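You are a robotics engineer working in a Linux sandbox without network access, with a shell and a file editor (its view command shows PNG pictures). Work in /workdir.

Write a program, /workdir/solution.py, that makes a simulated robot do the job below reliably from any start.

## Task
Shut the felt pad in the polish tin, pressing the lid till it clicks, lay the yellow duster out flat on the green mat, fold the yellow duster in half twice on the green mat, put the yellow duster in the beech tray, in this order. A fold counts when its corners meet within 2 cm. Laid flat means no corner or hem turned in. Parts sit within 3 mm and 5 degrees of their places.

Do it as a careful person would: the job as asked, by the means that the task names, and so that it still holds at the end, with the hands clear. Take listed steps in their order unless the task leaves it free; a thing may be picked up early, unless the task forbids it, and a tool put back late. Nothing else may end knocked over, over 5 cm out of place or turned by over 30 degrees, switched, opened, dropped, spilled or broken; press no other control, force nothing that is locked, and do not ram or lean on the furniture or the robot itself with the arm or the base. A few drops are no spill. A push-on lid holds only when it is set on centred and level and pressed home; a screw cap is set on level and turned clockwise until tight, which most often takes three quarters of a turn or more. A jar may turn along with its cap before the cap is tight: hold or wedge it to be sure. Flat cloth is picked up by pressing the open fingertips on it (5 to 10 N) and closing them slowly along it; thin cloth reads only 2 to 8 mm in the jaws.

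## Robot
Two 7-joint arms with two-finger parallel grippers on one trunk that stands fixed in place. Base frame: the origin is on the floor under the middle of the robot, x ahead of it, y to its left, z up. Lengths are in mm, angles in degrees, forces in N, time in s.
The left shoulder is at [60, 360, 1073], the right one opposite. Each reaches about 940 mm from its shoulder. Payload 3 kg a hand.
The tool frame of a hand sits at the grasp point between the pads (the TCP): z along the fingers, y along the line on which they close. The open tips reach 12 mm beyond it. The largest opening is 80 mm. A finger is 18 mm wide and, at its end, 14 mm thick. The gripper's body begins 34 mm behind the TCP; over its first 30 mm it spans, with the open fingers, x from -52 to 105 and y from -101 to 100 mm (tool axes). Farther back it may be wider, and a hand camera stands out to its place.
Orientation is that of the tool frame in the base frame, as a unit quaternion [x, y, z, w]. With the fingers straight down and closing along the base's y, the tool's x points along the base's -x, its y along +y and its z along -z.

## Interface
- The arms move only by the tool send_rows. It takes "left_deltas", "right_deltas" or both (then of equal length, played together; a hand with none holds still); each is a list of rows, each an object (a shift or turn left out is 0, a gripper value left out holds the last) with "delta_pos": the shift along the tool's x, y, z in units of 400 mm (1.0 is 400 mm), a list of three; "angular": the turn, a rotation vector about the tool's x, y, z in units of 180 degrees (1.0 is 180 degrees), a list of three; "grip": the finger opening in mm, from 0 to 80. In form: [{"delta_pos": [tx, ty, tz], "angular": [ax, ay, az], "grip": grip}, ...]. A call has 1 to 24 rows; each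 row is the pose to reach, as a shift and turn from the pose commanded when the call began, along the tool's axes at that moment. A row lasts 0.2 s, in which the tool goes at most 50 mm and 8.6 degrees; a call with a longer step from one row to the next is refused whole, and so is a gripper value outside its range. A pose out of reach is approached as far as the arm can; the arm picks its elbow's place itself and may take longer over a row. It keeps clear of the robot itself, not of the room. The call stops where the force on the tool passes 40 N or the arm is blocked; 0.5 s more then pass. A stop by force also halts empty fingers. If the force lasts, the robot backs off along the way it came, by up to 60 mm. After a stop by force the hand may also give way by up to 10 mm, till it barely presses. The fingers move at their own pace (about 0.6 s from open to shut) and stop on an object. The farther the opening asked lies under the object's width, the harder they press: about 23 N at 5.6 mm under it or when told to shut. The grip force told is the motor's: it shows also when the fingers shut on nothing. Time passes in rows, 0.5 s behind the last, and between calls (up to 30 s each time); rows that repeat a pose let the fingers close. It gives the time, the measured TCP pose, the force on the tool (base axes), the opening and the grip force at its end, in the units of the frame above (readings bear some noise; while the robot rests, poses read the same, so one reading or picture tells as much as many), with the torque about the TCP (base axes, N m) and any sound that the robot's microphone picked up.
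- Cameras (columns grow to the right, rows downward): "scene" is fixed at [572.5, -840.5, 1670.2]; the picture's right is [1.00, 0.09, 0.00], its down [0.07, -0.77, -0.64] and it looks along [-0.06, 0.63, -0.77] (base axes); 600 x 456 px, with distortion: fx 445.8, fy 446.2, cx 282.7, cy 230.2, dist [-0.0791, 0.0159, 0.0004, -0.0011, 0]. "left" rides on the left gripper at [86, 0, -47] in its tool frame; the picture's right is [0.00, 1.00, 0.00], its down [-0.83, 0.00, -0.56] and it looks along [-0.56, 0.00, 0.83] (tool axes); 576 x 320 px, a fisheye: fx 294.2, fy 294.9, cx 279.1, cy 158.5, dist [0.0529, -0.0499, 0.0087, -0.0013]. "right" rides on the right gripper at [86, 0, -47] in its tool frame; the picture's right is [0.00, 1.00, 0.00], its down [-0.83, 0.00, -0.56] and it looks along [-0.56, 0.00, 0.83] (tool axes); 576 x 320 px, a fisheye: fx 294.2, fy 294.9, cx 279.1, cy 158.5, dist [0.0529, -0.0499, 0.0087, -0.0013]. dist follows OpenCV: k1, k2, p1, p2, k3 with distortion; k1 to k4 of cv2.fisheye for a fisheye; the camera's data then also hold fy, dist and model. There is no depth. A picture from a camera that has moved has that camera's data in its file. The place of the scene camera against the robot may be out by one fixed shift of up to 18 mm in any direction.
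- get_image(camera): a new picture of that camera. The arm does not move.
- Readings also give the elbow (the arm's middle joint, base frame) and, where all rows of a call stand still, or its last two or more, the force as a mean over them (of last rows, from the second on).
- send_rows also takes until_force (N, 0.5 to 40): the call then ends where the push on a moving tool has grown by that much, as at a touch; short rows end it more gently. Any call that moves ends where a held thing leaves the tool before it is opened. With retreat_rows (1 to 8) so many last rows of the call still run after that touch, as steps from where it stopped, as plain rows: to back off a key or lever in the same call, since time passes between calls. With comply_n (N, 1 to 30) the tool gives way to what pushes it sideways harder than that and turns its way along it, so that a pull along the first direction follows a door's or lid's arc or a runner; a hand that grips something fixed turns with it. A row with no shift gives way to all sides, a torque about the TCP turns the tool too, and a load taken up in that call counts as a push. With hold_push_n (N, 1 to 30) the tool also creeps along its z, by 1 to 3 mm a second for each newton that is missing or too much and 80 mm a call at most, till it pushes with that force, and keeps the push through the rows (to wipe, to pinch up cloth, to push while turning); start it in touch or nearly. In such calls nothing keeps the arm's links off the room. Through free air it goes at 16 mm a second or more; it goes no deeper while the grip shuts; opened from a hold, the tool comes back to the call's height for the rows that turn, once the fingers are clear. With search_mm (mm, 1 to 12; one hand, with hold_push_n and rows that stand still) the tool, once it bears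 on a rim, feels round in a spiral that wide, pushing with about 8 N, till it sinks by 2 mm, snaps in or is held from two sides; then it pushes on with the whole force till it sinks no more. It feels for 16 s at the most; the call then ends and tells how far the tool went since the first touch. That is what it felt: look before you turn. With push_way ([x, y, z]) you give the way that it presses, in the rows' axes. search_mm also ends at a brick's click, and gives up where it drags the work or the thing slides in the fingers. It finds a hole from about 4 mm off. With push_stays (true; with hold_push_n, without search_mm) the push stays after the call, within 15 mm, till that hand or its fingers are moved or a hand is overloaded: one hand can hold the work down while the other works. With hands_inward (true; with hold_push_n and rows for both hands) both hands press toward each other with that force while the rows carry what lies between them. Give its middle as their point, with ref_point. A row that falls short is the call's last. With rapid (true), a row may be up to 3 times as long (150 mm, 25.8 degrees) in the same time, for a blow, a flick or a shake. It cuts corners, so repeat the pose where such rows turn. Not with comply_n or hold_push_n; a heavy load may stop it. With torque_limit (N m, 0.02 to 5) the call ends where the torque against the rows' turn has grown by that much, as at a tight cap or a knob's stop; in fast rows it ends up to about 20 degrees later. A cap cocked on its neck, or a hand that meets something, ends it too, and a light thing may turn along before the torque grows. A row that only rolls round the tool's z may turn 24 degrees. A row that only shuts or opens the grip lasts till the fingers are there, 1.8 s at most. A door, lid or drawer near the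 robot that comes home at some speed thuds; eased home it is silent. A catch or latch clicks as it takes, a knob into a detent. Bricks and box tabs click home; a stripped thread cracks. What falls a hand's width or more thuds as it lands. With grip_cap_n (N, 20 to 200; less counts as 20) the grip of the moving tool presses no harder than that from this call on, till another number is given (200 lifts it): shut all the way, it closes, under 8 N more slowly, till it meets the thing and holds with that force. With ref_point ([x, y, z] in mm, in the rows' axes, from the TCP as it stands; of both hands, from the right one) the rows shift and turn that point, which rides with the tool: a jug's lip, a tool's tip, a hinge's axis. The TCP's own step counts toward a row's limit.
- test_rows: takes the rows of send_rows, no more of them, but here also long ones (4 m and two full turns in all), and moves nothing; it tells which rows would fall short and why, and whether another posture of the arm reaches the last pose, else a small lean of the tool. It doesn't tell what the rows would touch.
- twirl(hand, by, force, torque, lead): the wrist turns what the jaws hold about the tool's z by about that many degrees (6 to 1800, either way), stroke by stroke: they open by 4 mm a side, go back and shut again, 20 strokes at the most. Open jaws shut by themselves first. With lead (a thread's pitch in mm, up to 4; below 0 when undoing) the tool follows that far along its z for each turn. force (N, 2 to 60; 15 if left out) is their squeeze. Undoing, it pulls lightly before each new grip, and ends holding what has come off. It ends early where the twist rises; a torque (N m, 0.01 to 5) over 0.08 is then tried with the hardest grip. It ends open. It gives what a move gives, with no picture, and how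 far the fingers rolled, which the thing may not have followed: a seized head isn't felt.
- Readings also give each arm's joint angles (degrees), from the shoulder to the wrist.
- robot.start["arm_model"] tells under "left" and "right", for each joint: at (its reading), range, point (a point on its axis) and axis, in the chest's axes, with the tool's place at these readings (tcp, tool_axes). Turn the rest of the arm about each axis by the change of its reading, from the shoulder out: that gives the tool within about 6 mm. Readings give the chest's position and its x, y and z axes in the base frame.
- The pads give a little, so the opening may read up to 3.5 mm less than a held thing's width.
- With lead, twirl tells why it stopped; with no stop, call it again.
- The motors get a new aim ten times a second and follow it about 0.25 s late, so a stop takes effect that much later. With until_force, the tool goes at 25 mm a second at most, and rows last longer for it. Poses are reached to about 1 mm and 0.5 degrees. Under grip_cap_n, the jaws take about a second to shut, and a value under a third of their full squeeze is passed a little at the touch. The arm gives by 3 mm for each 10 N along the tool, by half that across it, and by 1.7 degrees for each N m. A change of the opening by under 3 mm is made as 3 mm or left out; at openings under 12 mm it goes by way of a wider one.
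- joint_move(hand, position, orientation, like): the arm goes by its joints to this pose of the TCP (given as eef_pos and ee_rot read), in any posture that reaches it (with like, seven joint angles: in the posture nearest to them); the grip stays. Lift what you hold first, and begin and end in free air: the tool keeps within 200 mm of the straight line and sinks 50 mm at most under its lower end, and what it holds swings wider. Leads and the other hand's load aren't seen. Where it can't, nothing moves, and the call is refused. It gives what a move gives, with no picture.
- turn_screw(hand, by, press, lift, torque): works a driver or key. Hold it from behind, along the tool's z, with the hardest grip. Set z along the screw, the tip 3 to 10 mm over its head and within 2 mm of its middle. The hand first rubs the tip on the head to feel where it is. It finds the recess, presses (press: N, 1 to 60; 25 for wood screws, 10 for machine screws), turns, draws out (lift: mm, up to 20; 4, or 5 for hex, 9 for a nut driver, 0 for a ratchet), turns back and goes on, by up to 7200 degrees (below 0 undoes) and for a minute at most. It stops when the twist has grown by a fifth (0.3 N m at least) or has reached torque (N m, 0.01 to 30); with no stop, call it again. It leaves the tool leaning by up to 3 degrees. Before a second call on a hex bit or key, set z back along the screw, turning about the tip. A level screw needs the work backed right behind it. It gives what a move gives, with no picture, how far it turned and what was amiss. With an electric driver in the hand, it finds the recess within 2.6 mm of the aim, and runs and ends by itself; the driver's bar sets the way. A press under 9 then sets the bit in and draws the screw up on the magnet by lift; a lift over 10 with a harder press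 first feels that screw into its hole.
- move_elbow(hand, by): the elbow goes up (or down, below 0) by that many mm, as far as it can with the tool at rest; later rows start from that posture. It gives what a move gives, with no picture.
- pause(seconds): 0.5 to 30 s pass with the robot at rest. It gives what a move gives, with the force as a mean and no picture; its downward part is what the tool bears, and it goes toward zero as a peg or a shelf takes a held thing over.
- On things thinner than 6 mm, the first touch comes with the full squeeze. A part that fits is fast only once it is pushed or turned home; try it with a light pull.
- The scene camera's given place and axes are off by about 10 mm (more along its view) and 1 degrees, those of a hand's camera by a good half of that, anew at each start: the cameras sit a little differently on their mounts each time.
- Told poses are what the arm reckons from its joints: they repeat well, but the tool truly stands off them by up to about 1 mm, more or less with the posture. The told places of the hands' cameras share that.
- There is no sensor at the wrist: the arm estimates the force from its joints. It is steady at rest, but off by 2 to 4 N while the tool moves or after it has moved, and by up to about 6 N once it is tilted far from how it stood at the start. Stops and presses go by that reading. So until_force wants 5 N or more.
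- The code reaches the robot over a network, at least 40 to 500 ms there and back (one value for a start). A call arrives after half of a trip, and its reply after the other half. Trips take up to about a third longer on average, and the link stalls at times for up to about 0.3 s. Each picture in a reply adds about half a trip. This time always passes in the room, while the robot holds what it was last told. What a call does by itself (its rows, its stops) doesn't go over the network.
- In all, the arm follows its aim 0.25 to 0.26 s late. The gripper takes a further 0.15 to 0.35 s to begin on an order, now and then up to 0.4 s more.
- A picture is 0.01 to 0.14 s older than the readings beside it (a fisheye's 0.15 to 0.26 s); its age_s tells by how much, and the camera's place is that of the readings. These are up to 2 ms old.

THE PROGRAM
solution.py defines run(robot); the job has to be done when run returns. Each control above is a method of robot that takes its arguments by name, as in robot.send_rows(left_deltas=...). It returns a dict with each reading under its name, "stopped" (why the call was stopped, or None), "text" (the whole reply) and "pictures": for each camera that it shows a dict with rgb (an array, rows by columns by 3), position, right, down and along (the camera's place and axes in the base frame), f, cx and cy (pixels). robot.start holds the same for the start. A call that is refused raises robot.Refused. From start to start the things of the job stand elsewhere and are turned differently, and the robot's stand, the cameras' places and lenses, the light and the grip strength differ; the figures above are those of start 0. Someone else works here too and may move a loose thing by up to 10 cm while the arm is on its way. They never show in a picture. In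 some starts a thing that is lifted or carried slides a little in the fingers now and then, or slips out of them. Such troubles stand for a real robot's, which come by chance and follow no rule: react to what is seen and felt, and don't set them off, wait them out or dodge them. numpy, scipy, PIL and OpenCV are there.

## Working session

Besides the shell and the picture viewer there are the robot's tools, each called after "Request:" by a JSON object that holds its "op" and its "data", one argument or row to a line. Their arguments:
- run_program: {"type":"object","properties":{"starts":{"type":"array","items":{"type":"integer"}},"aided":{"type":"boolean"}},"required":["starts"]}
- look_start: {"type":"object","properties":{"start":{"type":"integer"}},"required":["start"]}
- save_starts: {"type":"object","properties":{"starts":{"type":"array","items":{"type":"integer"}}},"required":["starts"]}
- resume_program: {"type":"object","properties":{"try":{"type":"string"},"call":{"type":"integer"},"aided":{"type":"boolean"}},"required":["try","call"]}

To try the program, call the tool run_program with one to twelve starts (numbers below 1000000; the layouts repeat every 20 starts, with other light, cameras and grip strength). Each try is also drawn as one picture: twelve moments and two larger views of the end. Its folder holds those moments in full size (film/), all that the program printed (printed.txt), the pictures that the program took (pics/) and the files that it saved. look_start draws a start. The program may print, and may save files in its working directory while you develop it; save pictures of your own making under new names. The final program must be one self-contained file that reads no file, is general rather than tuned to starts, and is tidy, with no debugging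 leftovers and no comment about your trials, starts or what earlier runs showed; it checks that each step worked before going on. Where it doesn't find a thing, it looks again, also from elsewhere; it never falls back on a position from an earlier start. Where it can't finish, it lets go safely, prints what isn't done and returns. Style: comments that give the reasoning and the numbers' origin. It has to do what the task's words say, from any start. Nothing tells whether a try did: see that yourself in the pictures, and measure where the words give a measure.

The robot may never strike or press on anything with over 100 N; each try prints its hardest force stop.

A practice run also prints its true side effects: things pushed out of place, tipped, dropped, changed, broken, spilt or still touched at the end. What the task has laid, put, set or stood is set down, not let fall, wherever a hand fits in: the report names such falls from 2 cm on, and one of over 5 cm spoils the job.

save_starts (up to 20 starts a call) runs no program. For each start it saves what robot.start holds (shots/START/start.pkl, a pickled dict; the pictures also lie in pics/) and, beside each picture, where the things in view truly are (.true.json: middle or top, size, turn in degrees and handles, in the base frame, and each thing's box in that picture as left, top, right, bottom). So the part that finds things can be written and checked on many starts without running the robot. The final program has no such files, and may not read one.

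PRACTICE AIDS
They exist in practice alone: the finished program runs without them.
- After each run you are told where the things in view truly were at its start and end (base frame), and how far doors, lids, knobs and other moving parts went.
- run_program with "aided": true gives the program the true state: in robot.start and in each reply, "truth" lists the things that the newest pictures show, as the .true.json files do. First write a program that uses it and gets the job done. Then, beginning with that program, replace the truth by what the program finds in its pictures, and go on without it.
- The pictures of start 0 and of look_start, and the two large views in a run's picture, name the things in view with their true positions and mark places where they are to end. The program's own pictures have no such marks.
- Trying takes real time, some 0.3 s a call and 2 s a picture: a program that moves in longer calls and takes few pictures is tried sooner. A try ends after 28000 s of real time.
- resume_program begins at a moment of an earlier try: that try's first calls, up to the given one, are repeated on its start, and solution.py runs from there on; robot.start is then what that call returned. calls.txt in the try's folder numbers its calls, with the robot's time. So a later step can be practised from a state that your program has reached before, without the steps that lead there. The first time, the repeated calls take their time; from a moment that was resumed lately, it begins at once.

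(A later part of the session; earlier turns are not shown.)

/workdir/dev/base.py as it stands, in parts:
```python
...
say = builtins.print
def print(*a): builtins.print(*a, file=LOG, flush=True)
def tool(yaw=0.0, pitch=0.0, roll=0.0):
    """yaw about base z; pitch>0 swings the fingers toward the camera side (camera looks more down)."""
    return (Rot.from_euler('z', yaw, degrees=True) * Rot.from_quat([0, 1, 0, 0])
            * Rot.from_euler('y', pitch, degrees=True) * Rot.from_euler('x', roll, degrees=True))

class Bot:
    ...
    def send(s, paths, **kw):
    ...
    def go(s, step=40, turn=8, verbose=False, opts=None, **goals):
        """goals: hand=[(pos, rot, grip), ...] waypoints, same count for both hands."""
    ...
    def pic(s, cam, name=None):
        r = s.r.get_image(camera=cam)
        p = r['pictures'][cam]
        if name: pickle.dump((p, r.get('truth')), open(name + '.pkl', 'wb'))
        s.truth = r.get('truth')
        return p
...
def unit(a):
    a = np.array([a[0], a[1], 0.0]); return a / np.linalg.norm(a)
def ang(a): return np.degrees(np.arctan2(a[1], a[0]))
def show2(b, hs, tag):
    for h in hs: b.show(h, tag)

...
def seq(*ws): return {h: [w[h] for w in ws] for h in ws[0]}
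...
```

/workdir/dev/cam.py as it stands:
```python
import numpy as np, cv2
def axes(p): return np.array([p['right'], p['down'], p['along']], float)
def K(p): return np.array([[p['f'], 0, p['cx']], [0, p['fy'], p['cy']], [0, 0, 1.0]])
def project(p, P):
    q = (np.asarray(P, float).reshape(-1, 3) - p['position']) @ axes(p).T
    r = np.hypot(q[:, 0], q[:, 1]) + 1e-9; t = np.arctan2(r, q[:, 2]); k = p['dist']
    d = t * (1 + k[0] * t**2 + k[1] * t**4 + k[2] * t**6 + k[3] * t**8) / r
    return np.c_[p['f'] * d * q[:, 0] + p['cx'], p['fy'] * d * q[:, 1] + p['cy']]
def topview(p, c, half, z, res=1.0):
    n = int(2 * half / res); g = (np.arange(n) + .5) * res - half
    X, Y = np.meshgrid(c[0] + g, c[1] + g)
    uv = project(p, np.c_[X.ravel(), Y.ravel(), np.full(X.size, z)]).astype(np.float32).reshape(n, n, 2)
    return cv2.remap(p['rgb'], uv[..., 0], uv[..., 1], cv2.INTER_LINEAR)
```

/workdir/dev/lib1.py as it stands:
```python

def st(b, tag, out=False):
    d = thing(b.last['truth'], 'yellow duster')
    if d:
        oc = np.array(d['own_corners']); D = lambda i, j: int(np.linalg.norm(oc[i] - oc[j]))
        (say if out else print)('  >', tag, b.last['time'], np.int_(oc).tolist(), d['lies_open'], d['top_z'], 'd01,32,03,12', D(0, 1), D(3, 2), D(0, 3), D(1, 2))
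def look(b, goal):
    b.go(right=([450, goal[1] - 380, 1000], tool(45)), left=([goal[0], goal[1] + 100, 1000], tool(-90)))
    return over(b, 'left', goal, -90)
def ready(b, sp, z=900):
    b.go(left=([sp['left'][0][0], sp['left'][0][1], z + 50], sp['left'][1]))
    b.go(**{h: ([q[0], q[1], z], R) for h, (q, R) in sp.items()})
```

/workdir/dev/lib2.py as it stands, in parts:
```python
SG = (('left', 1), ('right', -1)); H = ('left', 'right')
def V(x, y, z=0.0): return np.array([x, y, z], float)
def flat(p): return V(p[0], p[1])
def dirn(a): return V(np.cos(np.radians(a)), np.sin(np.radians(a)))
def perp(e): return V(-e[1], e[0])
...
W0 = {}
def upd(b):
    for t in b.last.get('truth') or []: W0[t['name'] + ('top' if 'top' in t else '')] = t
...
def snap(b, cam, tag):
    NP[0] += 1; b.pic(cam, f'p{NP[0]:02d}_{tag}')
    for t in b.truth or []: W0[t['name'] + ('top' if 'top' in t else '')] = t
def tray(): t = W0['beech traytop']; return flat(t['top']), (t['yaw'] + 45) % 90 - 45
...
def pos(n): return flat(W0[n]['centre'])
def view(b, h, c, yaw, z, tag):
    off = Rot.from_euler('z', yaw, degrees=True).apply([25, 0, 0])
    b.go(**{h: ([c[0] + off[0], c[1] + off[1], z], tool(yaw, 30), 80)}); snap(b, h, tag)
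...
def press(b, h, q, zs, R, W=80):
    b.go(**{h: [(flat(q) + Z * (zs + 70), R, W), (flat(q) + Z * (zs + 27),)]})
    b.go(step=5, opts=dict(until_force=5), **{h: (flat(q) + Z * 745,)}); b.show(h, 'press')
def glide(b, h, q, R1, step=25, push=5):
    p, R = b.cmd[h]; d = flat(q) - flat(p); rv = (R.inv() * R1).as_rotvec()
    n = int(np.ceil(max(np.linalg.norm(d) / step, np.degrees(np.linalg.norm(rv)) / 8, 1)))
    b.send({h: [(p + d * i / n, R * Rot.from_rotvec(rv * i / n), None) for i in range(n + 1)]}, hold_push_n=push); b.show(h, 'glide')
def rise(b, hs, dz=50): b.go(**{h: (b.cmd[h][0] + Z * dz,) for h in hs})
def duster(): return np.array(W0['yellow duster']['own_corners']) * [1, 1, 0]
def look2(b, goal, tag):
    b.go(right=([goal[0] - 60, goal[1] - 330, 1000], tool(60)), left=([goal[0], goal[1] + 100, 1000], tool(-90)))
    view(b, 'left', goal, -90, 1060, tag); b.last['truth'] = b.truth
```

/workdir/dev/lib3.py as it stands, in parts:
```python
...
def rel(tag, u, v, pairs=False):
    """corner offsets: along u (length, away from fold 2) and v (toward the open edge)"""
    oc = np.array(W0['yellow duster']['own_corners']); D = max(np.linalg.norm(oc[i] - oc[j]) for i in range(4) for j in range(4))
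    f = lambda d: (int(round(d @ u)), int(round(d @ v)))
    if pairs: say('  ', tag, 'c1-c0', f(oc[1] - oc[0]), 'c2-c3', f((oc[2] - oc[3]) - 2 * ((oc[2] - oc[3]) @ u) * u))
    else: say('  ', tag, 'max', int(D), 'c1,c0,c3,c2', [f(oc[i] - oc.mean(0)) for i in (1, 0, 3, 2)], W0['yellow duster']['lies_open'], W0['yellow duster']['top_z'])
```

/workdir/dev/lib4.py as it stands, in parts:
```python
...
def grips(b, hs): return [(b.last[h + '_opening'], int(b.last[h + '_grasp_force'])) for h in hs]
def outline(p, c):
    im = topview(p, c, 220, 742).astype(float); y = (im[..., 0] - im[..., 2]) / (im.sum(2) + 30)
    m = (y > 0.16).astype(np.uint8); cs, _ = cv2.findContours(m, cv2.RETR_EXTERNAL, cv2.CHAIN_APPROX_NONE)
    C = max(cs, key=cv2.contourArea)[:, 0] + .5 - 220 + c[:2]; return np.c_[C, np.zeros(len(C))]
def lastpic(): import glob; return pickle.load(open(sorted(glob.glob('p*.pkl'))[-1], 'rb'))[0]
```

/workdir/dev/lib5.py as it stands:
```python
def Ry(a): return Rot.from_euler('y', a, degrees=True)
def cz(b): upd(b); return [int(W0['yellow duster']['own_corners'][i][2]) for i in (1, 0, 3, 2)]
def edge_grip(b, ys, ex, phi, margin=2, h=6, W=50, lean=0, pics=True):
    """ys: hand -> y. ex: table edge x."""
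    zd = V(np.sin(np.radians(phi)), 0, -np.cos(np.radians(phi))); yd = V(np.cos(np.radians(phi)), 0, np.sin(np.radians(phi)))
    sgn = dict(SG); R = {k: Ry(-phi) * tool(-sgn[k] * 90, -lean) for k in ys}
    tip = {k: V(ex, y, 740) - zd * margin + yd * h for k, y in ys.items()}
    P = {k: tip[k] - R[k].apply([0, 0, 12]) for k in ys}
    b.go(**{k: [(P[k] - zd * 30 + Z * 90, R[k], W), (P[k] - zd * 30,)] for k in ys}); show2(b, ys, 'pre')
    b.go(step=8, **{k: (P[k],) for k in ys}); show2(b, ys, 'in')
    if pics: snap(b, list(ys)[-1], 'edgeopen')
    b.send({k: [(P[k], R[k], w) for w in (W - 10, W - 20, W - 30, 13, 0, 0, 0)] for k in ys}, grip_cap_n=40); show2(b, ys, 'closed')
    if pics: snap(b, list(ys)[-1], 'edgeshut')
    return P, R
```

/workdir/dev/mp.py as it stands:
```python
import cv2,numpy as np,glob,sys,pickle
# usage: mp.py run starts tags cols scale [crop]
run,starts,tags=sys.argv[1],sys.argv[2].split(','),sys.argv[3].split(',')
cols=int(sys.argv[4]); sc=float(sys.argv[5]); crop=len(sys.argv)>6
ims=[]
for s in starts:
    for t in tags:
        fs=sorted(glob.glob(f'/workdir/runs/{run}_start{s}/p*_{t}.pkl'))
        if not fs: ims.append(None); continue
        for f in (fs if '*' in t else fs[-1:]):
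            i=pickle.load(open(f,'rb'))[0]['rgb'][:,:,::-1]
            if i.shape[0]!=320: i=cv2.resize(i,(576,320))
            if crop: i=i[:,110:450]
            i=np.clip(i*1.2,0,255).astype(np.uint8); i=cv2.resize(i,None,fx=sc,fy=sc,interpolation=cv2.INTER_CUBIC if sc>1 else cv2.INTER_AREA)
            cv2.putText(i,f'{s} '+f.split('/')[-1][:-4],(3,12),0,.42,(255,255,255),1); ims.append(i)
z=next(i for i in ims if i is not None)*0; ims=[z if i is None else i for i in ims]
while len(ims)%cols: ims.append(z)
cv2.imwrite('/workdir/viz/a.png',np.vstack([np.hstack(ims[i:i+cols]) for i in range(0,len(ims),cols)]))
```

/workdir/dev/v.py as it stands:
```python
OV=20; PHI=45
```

View /workdir/viz/a.png

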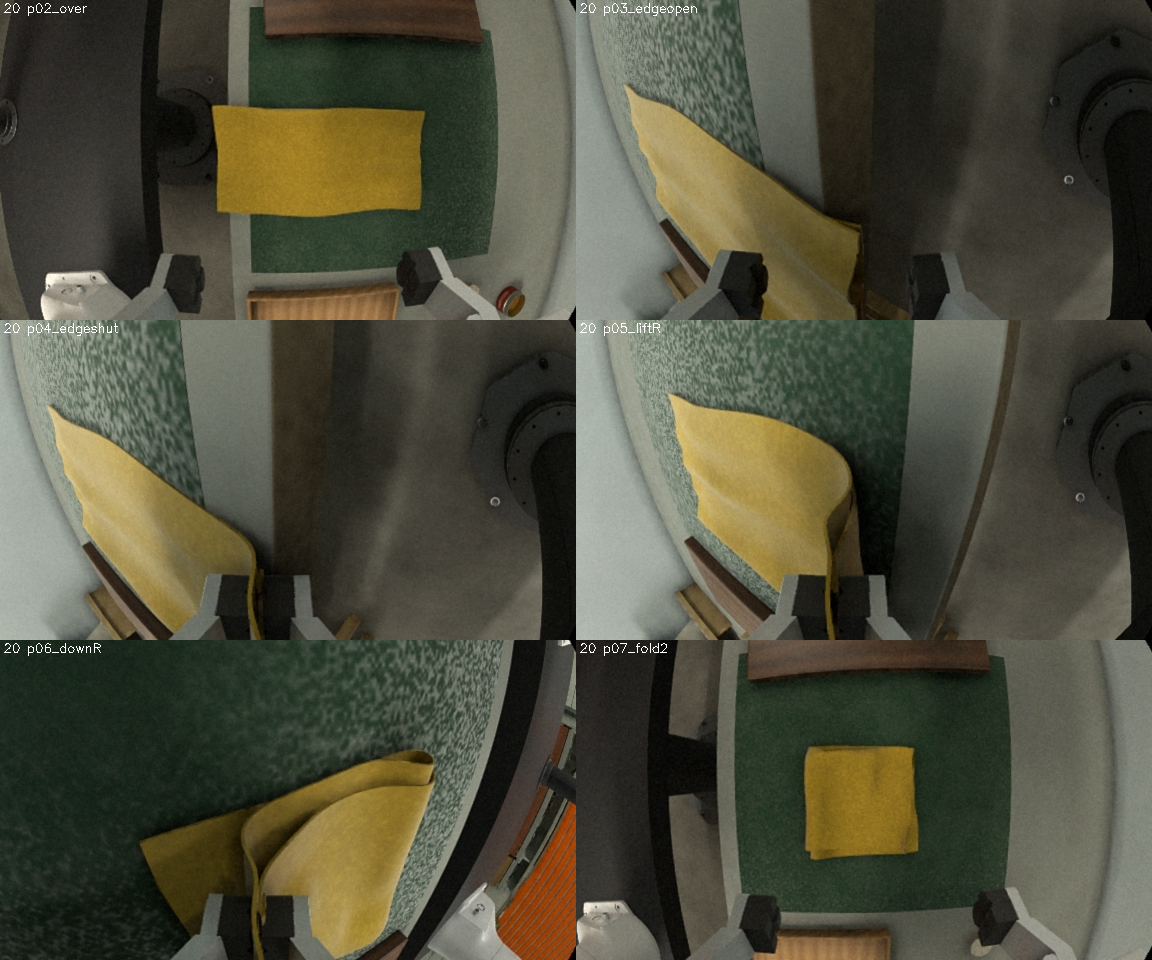

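```bash
cd /workdir; cat > dev/e15.py <<'E'
import re
def test(b, goals):
    args = {}
    for h, path in goals.items():
        p0, R0 = b.cmd[h]
        args[h + '_deltas'] = [{'delta_pos': (R0.inv().apply(p - p0) / 400).tolist(), 'angular': ((R0.inv() * R).as_rotvec() / np.pi).tolist()} for p, R in path]
    return b.r.test_rows(**args)['text']
def run(robot):
    b = Bot(robot); sgn = dict(SG); first = True
    for y in (-100, 0, 100):
        b.go(left=([450, y + 150, 1000], tool(-90))); b.go(right=([450, y - 150, 1000], tool(90)))
        for ex in (253, 303, 353):
            out = []
            for lean in (0, 12, 25):
                s = ''
                for phi in (10, 20, 30, 40, 50):
                    g = {}
                    for h in H:
                        R = Ry(-phi) * tool(-sgn[h] * 90, -lean); P = V(ex, y + sgn[h] * 57, 744) - R.apply([0, 0, 12])
                        g[h] = [(P + V(-10, 0, 60), R), (P + V(-15, 0, 10), R), (P, R)]
                    t = test(b, g); print(y, ex, lean, phi, t)
                    if first: say(t); first = False
                    s += ('A' if 'other arm' in t else 'B' if 'body' in t else 'x' if 'short' in t and 'no row' not in t.lower() else '.')
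                out.append(s)
            say(y, ex, out)
E
sh dev/mk.sh dev/base.py dev/cam.py dev/lib1.py dev/lib2.py dev/lib3.py dev/lib4.py dev/lib5.py dev/e15.py
```

```text
(no output)
```

Request:
{"op": "run_program", "data": {
  "starts": [0]
}}

```text
start 0: the program ran to its end; ended at 88 s after 141 calls; force stops 0; side effects: none; picture: runs/019_start0/film.png
truly, at the start (base frame, mm): polish tin middle [829.0, -361.0, 760.0], turned -110.0 degrees; felt pad middle [713.0, -320.0, 749.0], turned -162.0 degrees; red tin lid middle [707.0, -504.0, 748.0], turned 170.0 degrees; yellow duster middle [519.0, 266.0, 761.0], its own corners [[399.0, 205.0, 761.0], [348.0, 266.0, 761.0], [641.0, 329.0, 749.0], [691.0, 262.0, 761.0]], 37% lying open; green mat top [538.0, -50.0, 740.0], turned -90.0 degrees; beech tray top [441.0, -396.0, 746.0], turned -89.0 degrees; polished walnut board middle [527.0, 191.0, 750.0], turned -87.0 degrees; raised ash panel middle [563.0, 435.0, 808.0], turned -90.0 degrees; raised ash panel middle [633.0, 435.0, 808.0], turned -90.0 degrees; beech tray middle [441.0, -396.0, 753.0], turned -89.0 degrees
truly, at the end (base frame, mm): polish tin middle [829.0, -361.0, 760.0], turned -110.0 degrees; felt pad middle [713.0, -320.0, 749.0], turned -162.0 degrees; red tin lid middle [707.0, -504.0, 748.0], turned 170.0 degrees; yellow duster middle [519.0, 266.0, 761.0], its own corners [[399.0, 205.0, 761.0], [348.0, 266.0, 761.0], [641.0, 329.0, 749.0], [691.0, 262.0, 761.0]], 37% lying open; green mat top [538.0, -50.0, 740.0], turned -90.0 degrees; beech tray top [441.0, -396.0, 746.0], turned -89.0 degrees; polished walnut board middle [527.0, 191.0, 750.0], turned -87.0 degrees; raised ash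 panel middle [563.0, 435.0, 808.0], turned -90.0 degrees; oak end rail middle [418.0, 410.0, 750.0], turned -91.0 degrees; raised ash panel middle [633.0, 435.0, 808.0], turned -90.0 degrees; oak double grooved rail middle [418.0, 480.0, 750.0], turned -88.0 degrees; oak end rail middle [418.0, 550.0, 750.0], turned -85.0 degrees; beech tray middle [441.0, -396.0, 753.0], turned -89.0 degrees
left hand would fall short: row 1, 2 (row 1: the arm would meet the other arm; short by 26.0 mm and 1.0 degrees; another posture of the arm reaches the last pose)
right hand would fall short: row 2 (row 2: the arm would meet the other arm; short by 42.0 mm and 0.0 degrees; another posture of the arm reaches the last pose)
-100 253 ['AAAAA', 'AxBBB', 'xxBBB']
-100 303 ['..AAB', '....B', '..xBB']
-100 353 ['....A', 'A....', '...xx']
0 253 ['..BBB', '..BBB', 'xxBBB']
0 303 ['....B', '....B', '....B']
0 353 ['.....', '.....', '.....']
100 253 ['AAAAA', '.xBBB', '.xBBB']
100 303 ['....B', '....B', '..xBB']
100 353 ['.....', '.....', '...xx']
```

```bash
cd /workdir; grep -A1 -E "^(0|-100) 253" runs/019_start0/log.txt | grep -v "^--" | sed 's/ hand would fall short//; s/the arm would meet //g; s/another posture of the arm reaches the last pose/ALT/g' | cut -c1-260; python - <<'E'
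import pickle
s=pickle.load(open('shots/0/start.pkl','rb'))
import pprint; pprint.pprint(s['arm_model']['right'],width=160,compact=True)
E
```

```text
-100 253 0 10 left: row 1, 2 (row 1: the other arm; short by 26.0 mm and 1.0 degrees; ALT)
right: row 2 (row 2: the other arm; short by 42.0 mm and 0.0 degrees; ALT)
-100 253 0 20 left: row 1, 2, 3 (row 1: the other arm; short by 42.0 mm and 3.0 degrees; ALT)
right: row 3 (row 3: the other arm; short by 10.0 mm and 0.0 degrees; ALT)
-100 253 0 30 left: row 1, 2, 3 (row 1: the other arm; short by 90.0 mm and 9.0 degrees; no clear posture reaches the last pose from here; it does with the tool turned by [0.0, 15.0, 0.0] degrees about the base axes)
right: row 1, 3 (row 1: joint 4 at its end (1 is at the shoulder); short by 100.0 mm and 10.0 degrees; no clear posture reaches the last pose from here; it does with the tool turned by [-9.0, 11.0, -5.0] degrees about the base axes)
-100 253 0 40 left: row 1, 2, 3 (row 1: the other arm; short by 106.0 mm and 14.0 degrees; no clear posture reaches the last pose from here; it does with the tool turned by [0.0, 15.0, 0.0] degrees about the base axes)
right: row 1, 2 (row 1: joint 4 at its end (1 is at the shoulder); short by 125.0 mm and 16.0 degrees; no clear posture reaches the last pose from here; it does with the tool turned by [0.0, 15.0, 0.0] degrees about the base axes)
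-100 253 0 50 left: row 1, 2, 3 (row 1: the other arm; short by 112.0 mm and 18.0 degrees; no clear posture reaches the last pose from here; it does with the tool turned by [0.0, 30.0, 0.0] degrees about the base axes)
right: row 2 (row 2: the other arm; short by 32.0 mm and 0.0 degrees; no clear posture reaches the last pose from here; it does with the tool turned by [0.0, 30.0, 0.0] degrees about the base axes)
-100 253 12 10 left: row 2 (row 2: the other arm; short by 18.0 mm and 0.0 degrees; ALT)
-100 253 12 20 right: row 1 (row 1: joint 4 at its end (1 is at the shoulder); short by 102.0 mm and 8.0 degrees; ALT)
-100 253 12 30 left: row 3 (row 3: the robot's body; short by 17.0 mm and 0.0 degrees; no clear posture reaches the last pose from here; it does with the tool turned by [2.0, 15.0, -3.0] degrees about the base axes)
right: row 1, 2, 3 (row 1: joint 4 at its end (1 is at the shoulder); short by 125.0 mm and 14.0 degrees; no clear posture reaches the last pose from here; it does with the tool turned by [-10.0, 10.0, -3.0] degrees about the base axes)
-100 253 12 40 left: row 2, 3 (row 2: the robot's body; short by 18.0 mm and 0.0 degrees; no clear posture reaches the last pose from here; it does with the tool turned by [4.0, 29.0, -5.0] degrees about the base axes)
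right: row 1, 2, 3 (row 1: joint 4 at its end (1 is at the shoulder); short by 142.0 mm and 20.0 degrees; no clear posture reaches the last pose from here; it does with the tool turned by [-19.0, 21.0, -10.0] degrees about the base axes)
-100 253 12 50 left: row 2, 3 (row 2: the robot's body; short by 36.0 mm and 0.0 degrees; no clear posture reaches the last pose from here; it does with the tool turned by [5.0, 29.0, -4.0] degrees about the base axes)
right: row 1, 2, 3 (row 1: the robot's body; short by 106.0 mm and 18.0 degrees; no clear posture reaches the last pose from here; it does with the tool turned by [-5.0, 29.0, 4.0] degrees about the base axes)
-100 253 25 10 right: row 1 (row 1: joint 4 at its end (1 is at the shoulder); short by 92.0 mm and 8.0 degrees; ALT)
-100 253 25 20 right: row 1, 2, 3 (row 1: joint 4 at its end (1 is at the shoulder); short by 117.0 mm and 13.0 degrees; ALT)
-100 253 25 30 left: row 2, 3 (row 2: the robot's body; short by 4.0 mm and 0.0 degrees; no clear posture reaches the last pose from here; it does with the tool turned by [3.0, 14.0, -5.0] degrees about the base axes)
right: row 1, 2, 3 (row 1: joint 4 at its end (1 is at the shoulder); short by 136.0 mm and 18.0 degrees; no clear posture reaches the last pose from here; it does with the tool turned by [-11.0, 10.0, -1.0] degrees about the base axes)
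-100 253 25 40 left: row 2, 3 (row 2: the robot's body; short by 22.0 mm and 0.0 degrees; no clear posture reaches the last pose from here; it does with the tool turned by [8.0, 27.0, -10.0] degrees about the base axes)
right: row 1, 2, 3 (row 1: the robot's body; short by 89.0 mm and 14.0 degrees; no clear posture reaches the last pose from here; it does with the tool turned by [-22.0, 19.0, -7.0] degrees about the base axes)
-100 253 25 50 left: row 2, 3 (row 2: the robot's body; short by 39.0 mm and 0.0 degrees; no clear posture reaches the last pose from here; it does with the tool turned by [10.0, 27.0, -8.0] degrees about the base axes)
right: row 1, 2, 3 (row 1: the robot's body; short by 108.0 mm and 20.0 degrees; no clear posture reaches the last pose from here; it does with the tool turned by [-10.0, 27.0, 8.0] degrees about the base axes)
0 253 0 10 every row is in reach
0 253 0 20 every row is in reach
0 253 0 30 left: row 3 (row 3: the robot's body; short by 12.0 mm and 0.0 degrees; no clear posture reaches the last pose from here; it does with the tool turned by [0.0, 15.0, 0.0] degrees about the base axes)
right: row 3 (row 3: the robot's body; short by 12.0 mm and 0.0 degrees; no clear posture reaches the last pose from here; it does with the tool turned by [-9.0, 11.0, -5.0] degrees about the base axes)
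0 253 0 40 left: row 2, 3 (row 2: the robot's body; short by 15.0 mm and 0.0 degrees; no clear posture reaches the last pose from here; it does with the tool turned by [0.0, 15.0, 0.0] degrees about the base axes)
right: row 2, 3 (row 2: the robot's body; short by 15.0 mm and 0.0 degrees; no clear posture reaches the last pose from here; it does with the tool turned by [0.0, 15.0, 0.0] degrees about the base axes)
0 253 0 50 left: row 2, 3 (row 2: the robot's body; short by 33.0 mm and 0.0 degrees; no clear posture reaches the last pose from here; it does with the tool turned by [0.0, 30.0, 0.0] degrees about the base axes)
right: row 2, 3 (row 2: the robot's body; short by 32.0 mm and 0.0 degrees; no clear posture reaches the last pose from here; it does with the tool turned by [0.0, 30.0, 0.0] degrees about the base axes)
0 253 12 10 every row is in reach
0 253 12 20 every row is in reach
0 253 12 30 left: row 3 (row 3: the robot's body; short by 17.0 mm and 0.0 degrees; no clear posture reaches the last pose from here; it does with the tool turned by [2.0, 15.0, -3.0] degrees about the base axes)
right: row 3 (row 3: the robot's body; short by 17.0 mm and 0.0 degrees; no clear posture reaches the last pose from here; it does with the tool turned by [-10.0, 10.0, -3.0] degrees about the base axes)
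0 253 12 40 left: row 2, 3 (row 2: the robot's body; short by 17.0 mm and 0.0 degrees; no clear posture reaches the last pose from here; it does with the tool turned by [4.0, 29.0, -5.0] degrees about the base axes)
right: row 2, 3 (row 2: the robot's body; short by 17.0 mm and 0.0 degrees; no clear posture reaches the last pose from here; it does with the tool turned by [-19.0, 21.0, -10.0] degrees about the base axes)
0 253 12 50 left: row 2, 3 (row 2: the robot's body; short by 34.0 mm and 0.0 degrees; no clear posture reaches the last pose from here; it does with the tool turned by [5.0, 29.0, -4.0] degrees about the base axes)
right: row 2, 3 (row 2: the robot's body; short by 34.0 mm and 0.0 degrees; no clear posture reaches the last pose from here; it does with the tool turned by [-5.0, 29.0, 4.0] degrees about the base axes)
0 253 25 10 left: row 1, 2, 3 (row 1: joint 1, 6 at its end (1 is at the shoulder); short by 24.0 mm and 2.0 degrees; ALT)
0 253 25 20 left: row 1, 2, 3 (row 1: joint 1, 4, 6 at its end (1 is at the shoulder); short by 55.0 mm and 6.0 degrees; ALT)
0 253 25 30 left: row 2, 3 (row 2: the robot's body; short by 4.0 mm and 0.0 degrees; no clear posture reaches the last pose from here; it does with the tool turned by [3.0, 14.0, -5.0] degrees about the base axes)
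right: row 2, 3 (row 2: the robot's body; short by 4.0 mm and 0.0 degrees; no clear posture reaches the last pose from here; it does with the tool turned by [-11.0, 10.0, -1.0] degrees about the base axes)
0 253 25 40 left: row 2, 3 (row 2: the robot's body; short by 22.0 mm and 0.0 degrees; no clear posture reaches the last pose from here; it does with the tool turned by [8.0, 27.0, -10.0] degrees about the base axes)
right: row 2, 3 (row 2: the robot's body; short by 21.0 mm and 0.0 degrees; no clear posture reaches the last pose from here; it does with the tool turned by [-22.0, 19.0, -7.0] degrees about the base axes)
0 253 25 50 left: row 2, 3 (row 2: the robot's body; short by 39.0 mm and 0.0 degrees; no clear posture reaches the last pose from here; it does with the tool turned by [10.0, 27.0, -8.0] degrees about the base axes)
right: row 2, 3 (row 2: the robot's body; short by 39.0 mm and 0.0 degrees; no clear posture reaches the last pose from here; it does with the tool turned by [-10.0, 27.0, 8.0] degrees about the base axes)
{'at': [-55.13, -19.17, 0.34, 145.66, 0.18, 53.5, -54.88],
 'axis': [[0.0, 0.0, 1.0], [0.8204, 0.5718, 0.0], [-0.1877, 0.2694, 0.9446], [0.8172, 0.5764, -0.002], [0.4624, -0.6576, -0.5947], [0.8182, 0.5749, 0.0005],
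          [0.0005, 0.0002, -1.0]],
 'point': [[60.0, -360.0, 0.0], [60.0, -360.0, 0.0], [0.7, -274.9, 298.5], [45.6, -338.5, 325.6], [251.6, -631.1, 163.5], [251.6, -631.1, 163.5],
           [302.2, -703.0, 56.5]],
 'range': [[-164.0, 164.0], [-99.0, 99.0], [-164.0, 164.0], [6.0, 174.0], [-164.0, 164.0], [-33.0, 179.0], [-209.0, 119.0]],
 'slides': [False, False, False, False, False, False, False],
 'tcp': [302.3, -703.0, -43.5],
 'tool_axes': [[-1.0, 0.0005, -0.0005], [0.0005, 1.0, 0.0002], [0.0005, 0.0002, -1.0]]}
```

View /workdir/runs/018_start20/film.png

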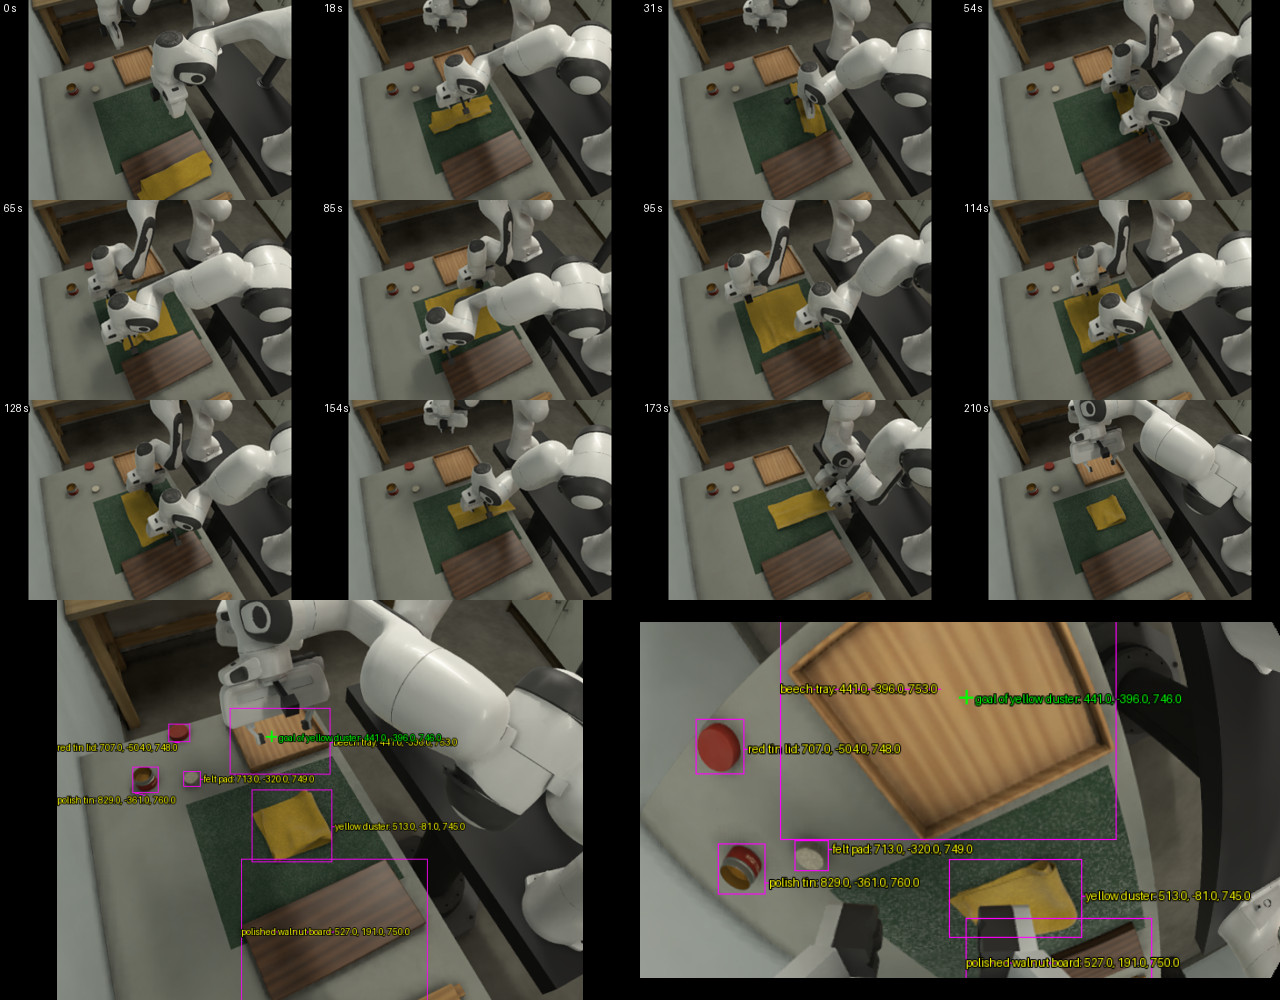

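```bash
cd /workdir; cat > dev/lib5.py <<'E'
def Ry(a): return Rot.from_euler('y', a, degrees=True)
def cz(b): upd(b); return [int(W0['yellow duster']['own_corners'][i][2]) for i in (1, 0, 3, 2)]
def hook(b, ys, ex, phi, lean=12, W=56, deep=12, x1=-9, pics=True):
    """ys: hand -> y. ex: table edge x."""
    yd = V(np.cos(np.radians(phi)), 0, np.sin(np.radians(phi)))
    sgn = dict(SG); R = {k: Ry(-phi) * tool(-sgn[k] * 90, -lean) for k in ys}
    def at(x, z, w, g=None): return {k: (V(ex + x, y, 740 + z) + yd * w / 2 - R[k].apply([0, 0, 12]), R[k], w if g is None else g) for k, y in ys.items()}
    k0 = list(ys)[-1]
    b.go(**at(40, 70, W)); b.go(step=20, **seq(at(-34, 25, W), at(-34, -deep, W))); show2(b, ys, 'pre')
    if pics: snap(b, k0, 'edge0')
    b.go(step=4, **at(x1, -deep, W)); show2(b, ys, 'in')
    if pics: snap(b, k0, 'edge1')
    b.go(step=3, **seq(at(-2, 4, W), at(3, 8, W))); show2(b, ys, 'up')
    if pics: snap(b, k0, 'edge2')
    rows = [at(3, 8, w) for w in np.linspace(W, 13, 8)] + [at(3, 8, 4, 0)] * 3
    b.send(seq(*rows), grip_cap_n=40); show2(b, ys, 'closed')
    if pics: snap(b, k0, 'edge3')
    return R
E
cat > dev/e14.py <<'E'
def run(robot):
    b = Bot(robot); upd(b); snap(b, 'left', 'turned')
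    mat = flat(W0['green mattop']['top']); ex = mat[0] - 235
    oc = duster(); mL, mR = (oc[0] + oc[1]) / 2, (oc[3] + oc[2]) / 2; e = unit(mR - mL); n = perp(e); m = (mL + mR) / 2; Lh = np.linalg.norm(mR - mL) / 2
    rel('fold1', -e, n, True)
    c = m - 72 * n; goal = V(ex - OV + Lh, -15)
    press(b, 'left', c, 746, tool(ang(n))); glide(b, 'left', goal, tool(-90)); rise(b, ['left'], 60)
    view(b, 'left', goal + V(-60, 0), -90, 1060, 'over'); b.last['truth'] = b.truth; st(b, 'over', 1)
    oc = duster(); yo = (oc[2][1] + oc[3][1]) / 2; xf = (oc[0][0] + oc[1][0]) / 2; yf = (oc[0][1] + oc[1][1]) / 2
    ys = {'left': yo + 122, 'right': yo + 17}
    b.go(left=([ex + 120, ys['left'] + 30, 900], tool(-90))); b.go(right=([ex + 120, ys['right'] - 30, 900], tool(90)))
    R = hook(b, ys, ex, PHI); say('grip', grips(b, H))
    sgn = dict(SG)
    def at(x, z, phi, g=0): return {k: (V(x, ys[k] + (yf - yo) * (x - ex) / 300, z), Ry(-phi) * tool(-sgn[k] * 90, -12), g) for k in H}
    b.go(step=10, **at(ex + 20, 800, PHI)); say('lifted', cz(b), grips(b, H)); snap(b, 'right', 'liftR')
    b.go(step=20, **seq(at(ex + 70, 850, PHI / 2), at(xf - 150, 868, 0), at(xf - 70, 845, -10), at(xf - 16, 795, -20), at(xf - 10, 770, -20))); st(b, 'down2', 1); snap(b, 'right', 'downR'); show2(b, H, 'down')
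    b.go(step=10, **seq(at(xf - 3, 772, -20, 20), at(xf + 12, 785, -20, 30), at(xf + 25, 830, -15, 30)))
    look2(b, V(xf - 75, goal[1]), 'fold2'); st(b, 'fold2', 1); rel('fold2', V(1, 0), V(0, -1))
E
echo "OV=14; PHI=22" > dev/v.py
sh dev/mk.sh dev/base.py dev/cam.py dev/lib1.py dev/lib2.py dev/lib3.py dev/lib4.py dev/lib5.py dev/v.py dev/e14.py
```

```text
(no output)
```

Request:
{"op": "resume_program", "data": {
  "try": "017_start20",
  "call": 77,
  "aided": true
}}

```text
start 20: the program ran to its end; ended at 196 s after 27 calls; force stops 0; side effects: none; picture: runs/020_start20/film.png
truly, at the start (base frame, mm): polish tin middle [829.0, -361.0, 760.0], turned -110.0 degrees; felt pad middle [713.0, -320.0, 749.0], turned -162.0 degrees; red tin lid middle [707.0, -504.0, 748.0], turned 170.0 degrees; yellow duster middle [519.0, 266.0, 761.0], its own corners [[399.0, 205.0, 761.0], [348.0, 266.0, 761.0], [641.0, 329.0, 749.0], [691.0, 262.0, 761.0]], 37% lying open; green mat top [538.0, -50.0, 740.0], turned -90.0 degrees; beech tray top [441.0, -396.0, 746.0], turned -89.0 degrees; beech tray middle [441.0, -396.0, 753.0], turned -89.0 degrees; polished walnut board middle [527.0, 191.0, 750.0], turned -87.0 degrees; raised ash panel middle [563.0, 435.0, 808.0], turned -90.0 degrees; oak end rail middle [418.0, 410.0, 750.0], turned -91.0 degrees
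truly, at the end (base frame, mm): polish tin middle [829.0, -361.0, 760.0], turned -110.0 degrees; felt pad middle [713.0, -320.0, 749.0], turned -162.0 degrees; red tin lid middle [707.0, -504.0, 748.0], turned 170.0 degrees; yellow duster middle [532.0, -16.0, 745.0], its own corners [[595.0, -83.0, 741.0], [593.0, -87.0, 742.0], [619.0, -93.0, 741.0], [610.0, -90.0, 743.0]], 30% lying open; green mat top [538.0, -50.0, 740.0], turned -90.0 degrees; beech tray top [441.0, -396.0, 746.0], turned -89.0 degrees; beech tray middle [441.0, -396.0, 753.0], turned -89.0 degrees; polished walnut board middle [527.0, 191.0, 750.0], turned -87.0 degrees
   fold1 c1-c0 (-2, 5) c2-c3 (3, 3)
  > over 159.0 [[595, -89, 741], [593, -93, 744], [287, -91, 743], [290, -88, 741]] 0.51 756.0 d01,32,03,12 5 4 305 306
grip [(5.0, 7), (2.6, 37)]
lifted [744, 741, 802, 812] [(3.0, 37), (2.6, 36)]
  > down2 187.6 [[591, -83, 741], [588, -87, 745], [589, -87, 781], [586, -84, 773]] 0.26 784.0 d01,32,03,12 6 9 32 36
  > fold2 195.8 [[595, -83, 741], [593, -87, 742], [619, -93, 741], [610, -90, 743]] 0.3 763.0 d01,32,03,12 4 9 16 26
   fold2 max 26 c1,c0,c3,c2 [(-11, -1), (-9, -5), (6, 2), (15, 5)] 0.3 763.0
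```

```bash
cd /workdir; R=$(ls runs | tail -1 | cut -c1-3); python dev/mp.py $R 20 edge0,edge1,edge2,edge3,liftR,downR,fold2 4 0.9 c; cut -c1-200 runs/${R}_start20/log.txt
```

```text
press t=152.5 left pos=[538.5, -76.9, 754.8] F=[0.5, 0.1, 0.7] open=79.5 gf=0.0 real=8
glide t=154.4 left pos=[442.6, -15.7, 754.7] F=[0.5, -2.2, 3.4] open=79.5 gf=0.0 real=14
  off left 3.7 [441.2 -14.5 811.5] [442.6 -15.7 814.7] []
     then 3.5
pre t=171.9 left pos=[291.2, 35.0, 750.2] F=[0.0, 0.5, 0.7] open=55.4 gf=0.1 real=31
pre t=171.9 right pos=[290.3, -74.2, 749.3] F=[1.1, -0.2, 0.3] open=56.1 gf=0.1 real=31
in t=174.3 left pos=[316.8, 35.1, 749.7] F=[-0.5, 0.4, -0.8] open=55.4 gf=0.1 real=37
in t=174.3 right pos=[315.3, -74.7, 749.7] F=[-1.4, 0.5, 0.5] open=56.1 gf=0.0 real=37
up t=177.3 left pos=[328.3, 35.0, 769.6] F=[-2.0, 0.1, -0.3] open=55.4 gf=0.0 real=47
up t=177.3 right pos=[327.9, -75.0, 769.1] F=[-0.4, 0.7, 1.4] open=56.1 gf=0.0 real=47
closed t=180.6 left pos=[304.1, 35.5, 760.3] F=[1.6, -0.2, 1.1] open=5.0 gf=7.1 real=59
closed t=180.6 right pos=[304.9, -74.5, 762.9] F=[2.5, -0.2, 13.0] open=2.6 gf=37.5 real=59
down t=187.6 left pos=[584.9, 29.6, 770.4] F=[0.1, 0.2, 1.2] open=3.0 gf=37.1 real=91
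down t=187.6 right pos=[585.0, -73.7, 770.5] F=[-0.4, -1.2, 1.5] open=2.6 gf=36.7 real=91
```

View /workdir/viz/a.png

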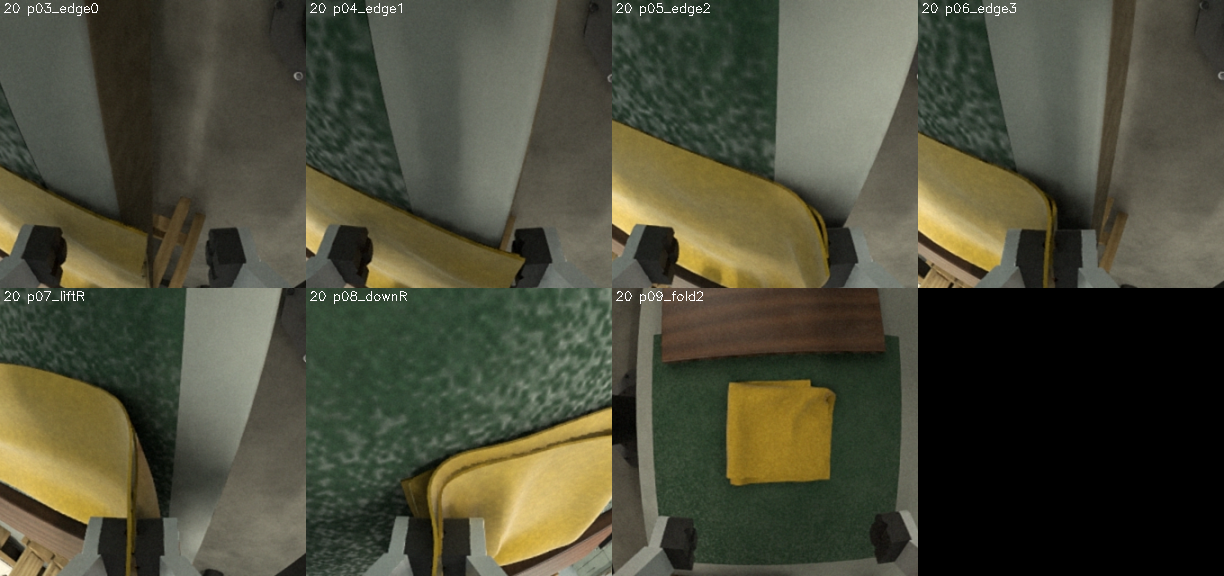

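```bash
cd /workdir; sed -i 's/at(-2, 4, W), at(3, 8, W)/at(-2, 4, W), at(4, 11, W)/; s/at(3, 8, w)/at(4, 11, w)/; s/at(3, 8, 4, 0)/at(4, 11, 4, 0)/' dev/lib5.py
cat >> dev/lib5.py <<'E'
def fold2(b, y0, OV=14, PHI=22, back=30, pics=True):
    mat = flat(W0['green mattop']['top']); ex = mat[0] - 235
    oc = duster(); mL, mR = (oc[0] + oc[1]) / 2, (oc[3] + oc[2]) / 2; e = unit(mR - mL); n = perp(e); m = (mL + mR) / 2; Lh = np.linalg.norm(mR - mL) / 2
    rel('fold1', -e, n, True)
    c = m - 72 * n; goal = V(ex - OV + Lh, y0)
    press(b, 'left', c, 746, tool(ang(n))); glide(b, 'left', goal, tool(-90)); rise(b, ['left'], 60)
    view(b, 'left', goal + V(-60, 0), -90, 1060, 'over'); b.last['truth'] = b.truth; st(b, 'over')
    oc = duster(); yo = (oc[2][1] + oc[3][1]) / 2; xf = (oc[0][0] + oc[1][0]) / 2; yf = (oc[0][1] + oc[1][1]) / 2
    ys = {'left': yo + 122, 'right': yo + 17}
    b.go(left=([ex + 120, ys['left'] + 30, 900], tool(-90))); b.go(right=([ex + 120, ys['right'] - 30, 900], tool(90)))
    R = hook(b, ys, ex, PHI, pics=pics)
    sgn = dict(SG)
    def at(x, z, phi, g=0): return {k: (V(x, ys[k] + sgn[k] * 2.5 + (yf - yo) * (x - ex) / 300, z), Ry(-phi) * tool(-sgn[k] * 90, -12), g) for k in H}
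    b.go(step=10, **at(ex + 20, 800, PHI)); say('   ov', int(ex - oc[2][0]), int(ex - oc[3][0]), 'lifted', cz(b)[2:], grips(b, H)); snap(b, 'right', 'liftR')
    xe = xf - back
    b.go(step=20, **seq(at(ex + 70, 850, PHI / 2), at(xf - 160, 860, 0), at(xf - 90, 840, -10), at(xe - 8, 795, -20), at(xe, 770, -20))); st(b, 'down2'); snap(b, 'left', 'downL'); show2(b, H, 'down')
    b.go(step=10, **seq(at(xe + 7, 772, -20, 20), at(xe + 22, 785, -20, 30), at(xe + 35, 830, -15, 30)))
    look2(b, V(xf - 75, goal[1]), 'fold2'); st(b, 'fold2'); rel('fold2', V(1, 0), V(0, -1))
def transfer(b, y0, OV=16, PHI=22, mode=0, pics=True):
    mat = flat(W0['green mattop']['top']); ex = mat[0] - 235
    C = outline(lastpic(), pos('yellow duster')); a0 = (cv2.minAreaRect(np.float32(C[:, :2]))[2] + 45) % 90 - 45
    c = pos('yellow duster'); b.go(left=([c[0], c[1] + 400, 1050],))
    q = np.array(W0['yellow duster']['corners']); front = max((flat(p) - c) @ dirn(a0 + 180) for p in q)
    b.go(right=(c + Z * 900, tool(a0 + 90))); press(b, 'right', c, 760, tool(a0 + 90), 60); glide(b, 'right', V(ex - OV + front, y0), tool(90)); rise(b, ['right'], 60)
    view(b, 'right', V(ex + 60, y0), 90, 1060, 'packet'); rel('slid', V(1, 0), V(0, -1))
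    y = pos('yellow duster')[1]
    hook(b, {'right': y}, ex, PHI, 0, pics=pics)
    b.go(step=10, right=(V(ex + 20, y, 800), None, 0)); print('   carry', grips(b, ['right']))
    b.go(step=20, right=[(V(ex + 90, y, 900), tool(90), 0), (V(ex + 100, y, 950),)]); say('   hang', cz(b), grips(b, ['right'])); b.pic('scene')
    tc, ta = tray(); u = dirn(ta - 90)
    def at(s, z, g=0, phi=0): return (tc + u * s + Z * z, Rot.from_euler('z', ta + 90, degrees=True) * Ry(-phi) * tool(90), g)
    s1 = 75 - 12
    b.go(step=20, right=[(flat(b.cmd['right'][0]) + Z * 950, at(0, 0)[1]), at(-140, 950) if mode == 0 else at(-95, 950)])
    if mode == 0: b.go(step=12, right=[at(-140, 915), at(-100, 870), at(-30, 815, 0, 10), at(s1 - 40, 785, 0, 20), at(s1, 770, 0, 20)])
    else: b.go(step=12, right=[at(-95, 902), at(-60, 880), at(-10, 835, 0, 10), at(s1 - 25, 790, 0, 20), at(s1, 770, 0, 20)])
    st(b, 'down3')
    b.go(step=10, right=[at(s1 + 5, 774, 24, 20), at(s1 + 15, 790, 34, 20), at(s1 + 20, 830, 34, 10)])
    view(b, 'right', tc, 90, 1060, 'final'); b.last['truth'] = b.truth; st(b, 'final'); rel('final', -u, perp(u))
E
cat > dev/e14.py <<'E'
def run(robot):
    b = Bot(robot); upd(b); snap(b, 'left', 'turned')
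    fold2(b, -15, pics=False)
    transfer(b, -100)
E
sh dev/mk.sh dev/base.py dev/cam.py dev/lib1.py dev/lib2.py dev/lib3.py dev/lib4.py dev/lib5.py dev/e14.py
```

```text
(no output)
```

Request:
{"op": "resume_program", "data": {
  "try": "017_start20",
  "call": 77,
  "aided": true
}}

```text
start 20: the program ran to its end; ended at 249 s after 53 calls; force stops 0; side effects: none; picture: runs/021_start20/film.png
truly, at the start (base frame, mm): polish tin middle [829.0, -361.0, 760.0], turned -110.0 degrees; felt pad middle [713.0, -320.0, 749.0], turned -162.0 degrees; red tin lid middle [707.0, -504.0, 748.0], turned 170.0 degrees; yellow duster middle [519.0, 266.0, 761.0], its own corners [[399.0, 205.0, 761.0], [348.0, 266.0, 761.0], [641.0, 329.0, 749.0], [691.0, 262.0, 761.0]], 37% lying open; green mat top [538.0, -50.0, 740.0], turned -90.0 degrees; beech tray top [441.0, -396.0, 746.0], turned -89.0 degrees; beech tray middle [441.0, -396.0, 753.0], turned -89.0 degrees; polished walnut board middle [527.0, 191.0, 750.0], turned -87.0 degrees; raised ash panel middle [563.0, 435.0, 808.0], turned -90.0 degrees; oak end rail middle [418.0, 410.0, 750.0], turned -91.0 degrees
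truly, at the end (base frame, mm): polish tin middle [829.0, -361.0, 760.0], turned -110.0 degrees; felt pad middle [713.0, -320.0, 749.0], turned -162.0 degrees; red tin lid middle [707.0, -504.0, 748.0], turned 170.0 degrees; yellow duster middle [440.0, -413.0, 751.0], its own corners [[513.0, -340.0, 747.0], [509.0, -335.0, 748.0], [510.0, -335.0, 750.0], [509.0, -345.0, 752.0]], 26% lying open; green mat top [538.0, -50.0, 740.0], turned -90.0 degrees; beech tray top [441.0, -396.0, 746.0], turned -89.0 degrees; raised ash panel middle [563.0, 435.0, 808.0], turned -90.0 degrees; raised ash panel middle [633.0, 435.0, 808.0], turned -90.0 degrees; beech tray middle [441.0, -396.0, 753.0], turned -89.0 degrees; oak end rail middle [418.0, 410.0, 750.0], turned -91.0 degrees; oak double grooved rail middle [418.0, 480.0, 750.0], turned -88.0 degrees; polished walnut board middle [527.0, 191.0, 750.0], turned -87.0 degrees; oak end rail middle [418.0, 550.0, 750.0], turned -85.0 degrees
   fold1 c1-c0 (-2, 5) c2-c3 (3, 3)
   ov 15 13 lifted [805, 811] [(3.0, 37), (2.6, 37)]
   fold2 max 10 c1,c0,c3,c2 [(-2, 0), (0, -4), (-2, 0), (4, 4)] 0.28 766.0
   slid max 11 c1,c0,c3,c2 [(-2, -1), (0, -5), (-3, 1), (4, 5)] 0.27 766.0
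   hang [807, 808, 821, 807] [(3.6, 37)]
   final max 10 c1,c0,c3,c2 [(4, -1), (-1, 3), (-6, -1), (4, 0)] 0.26 773.0
```

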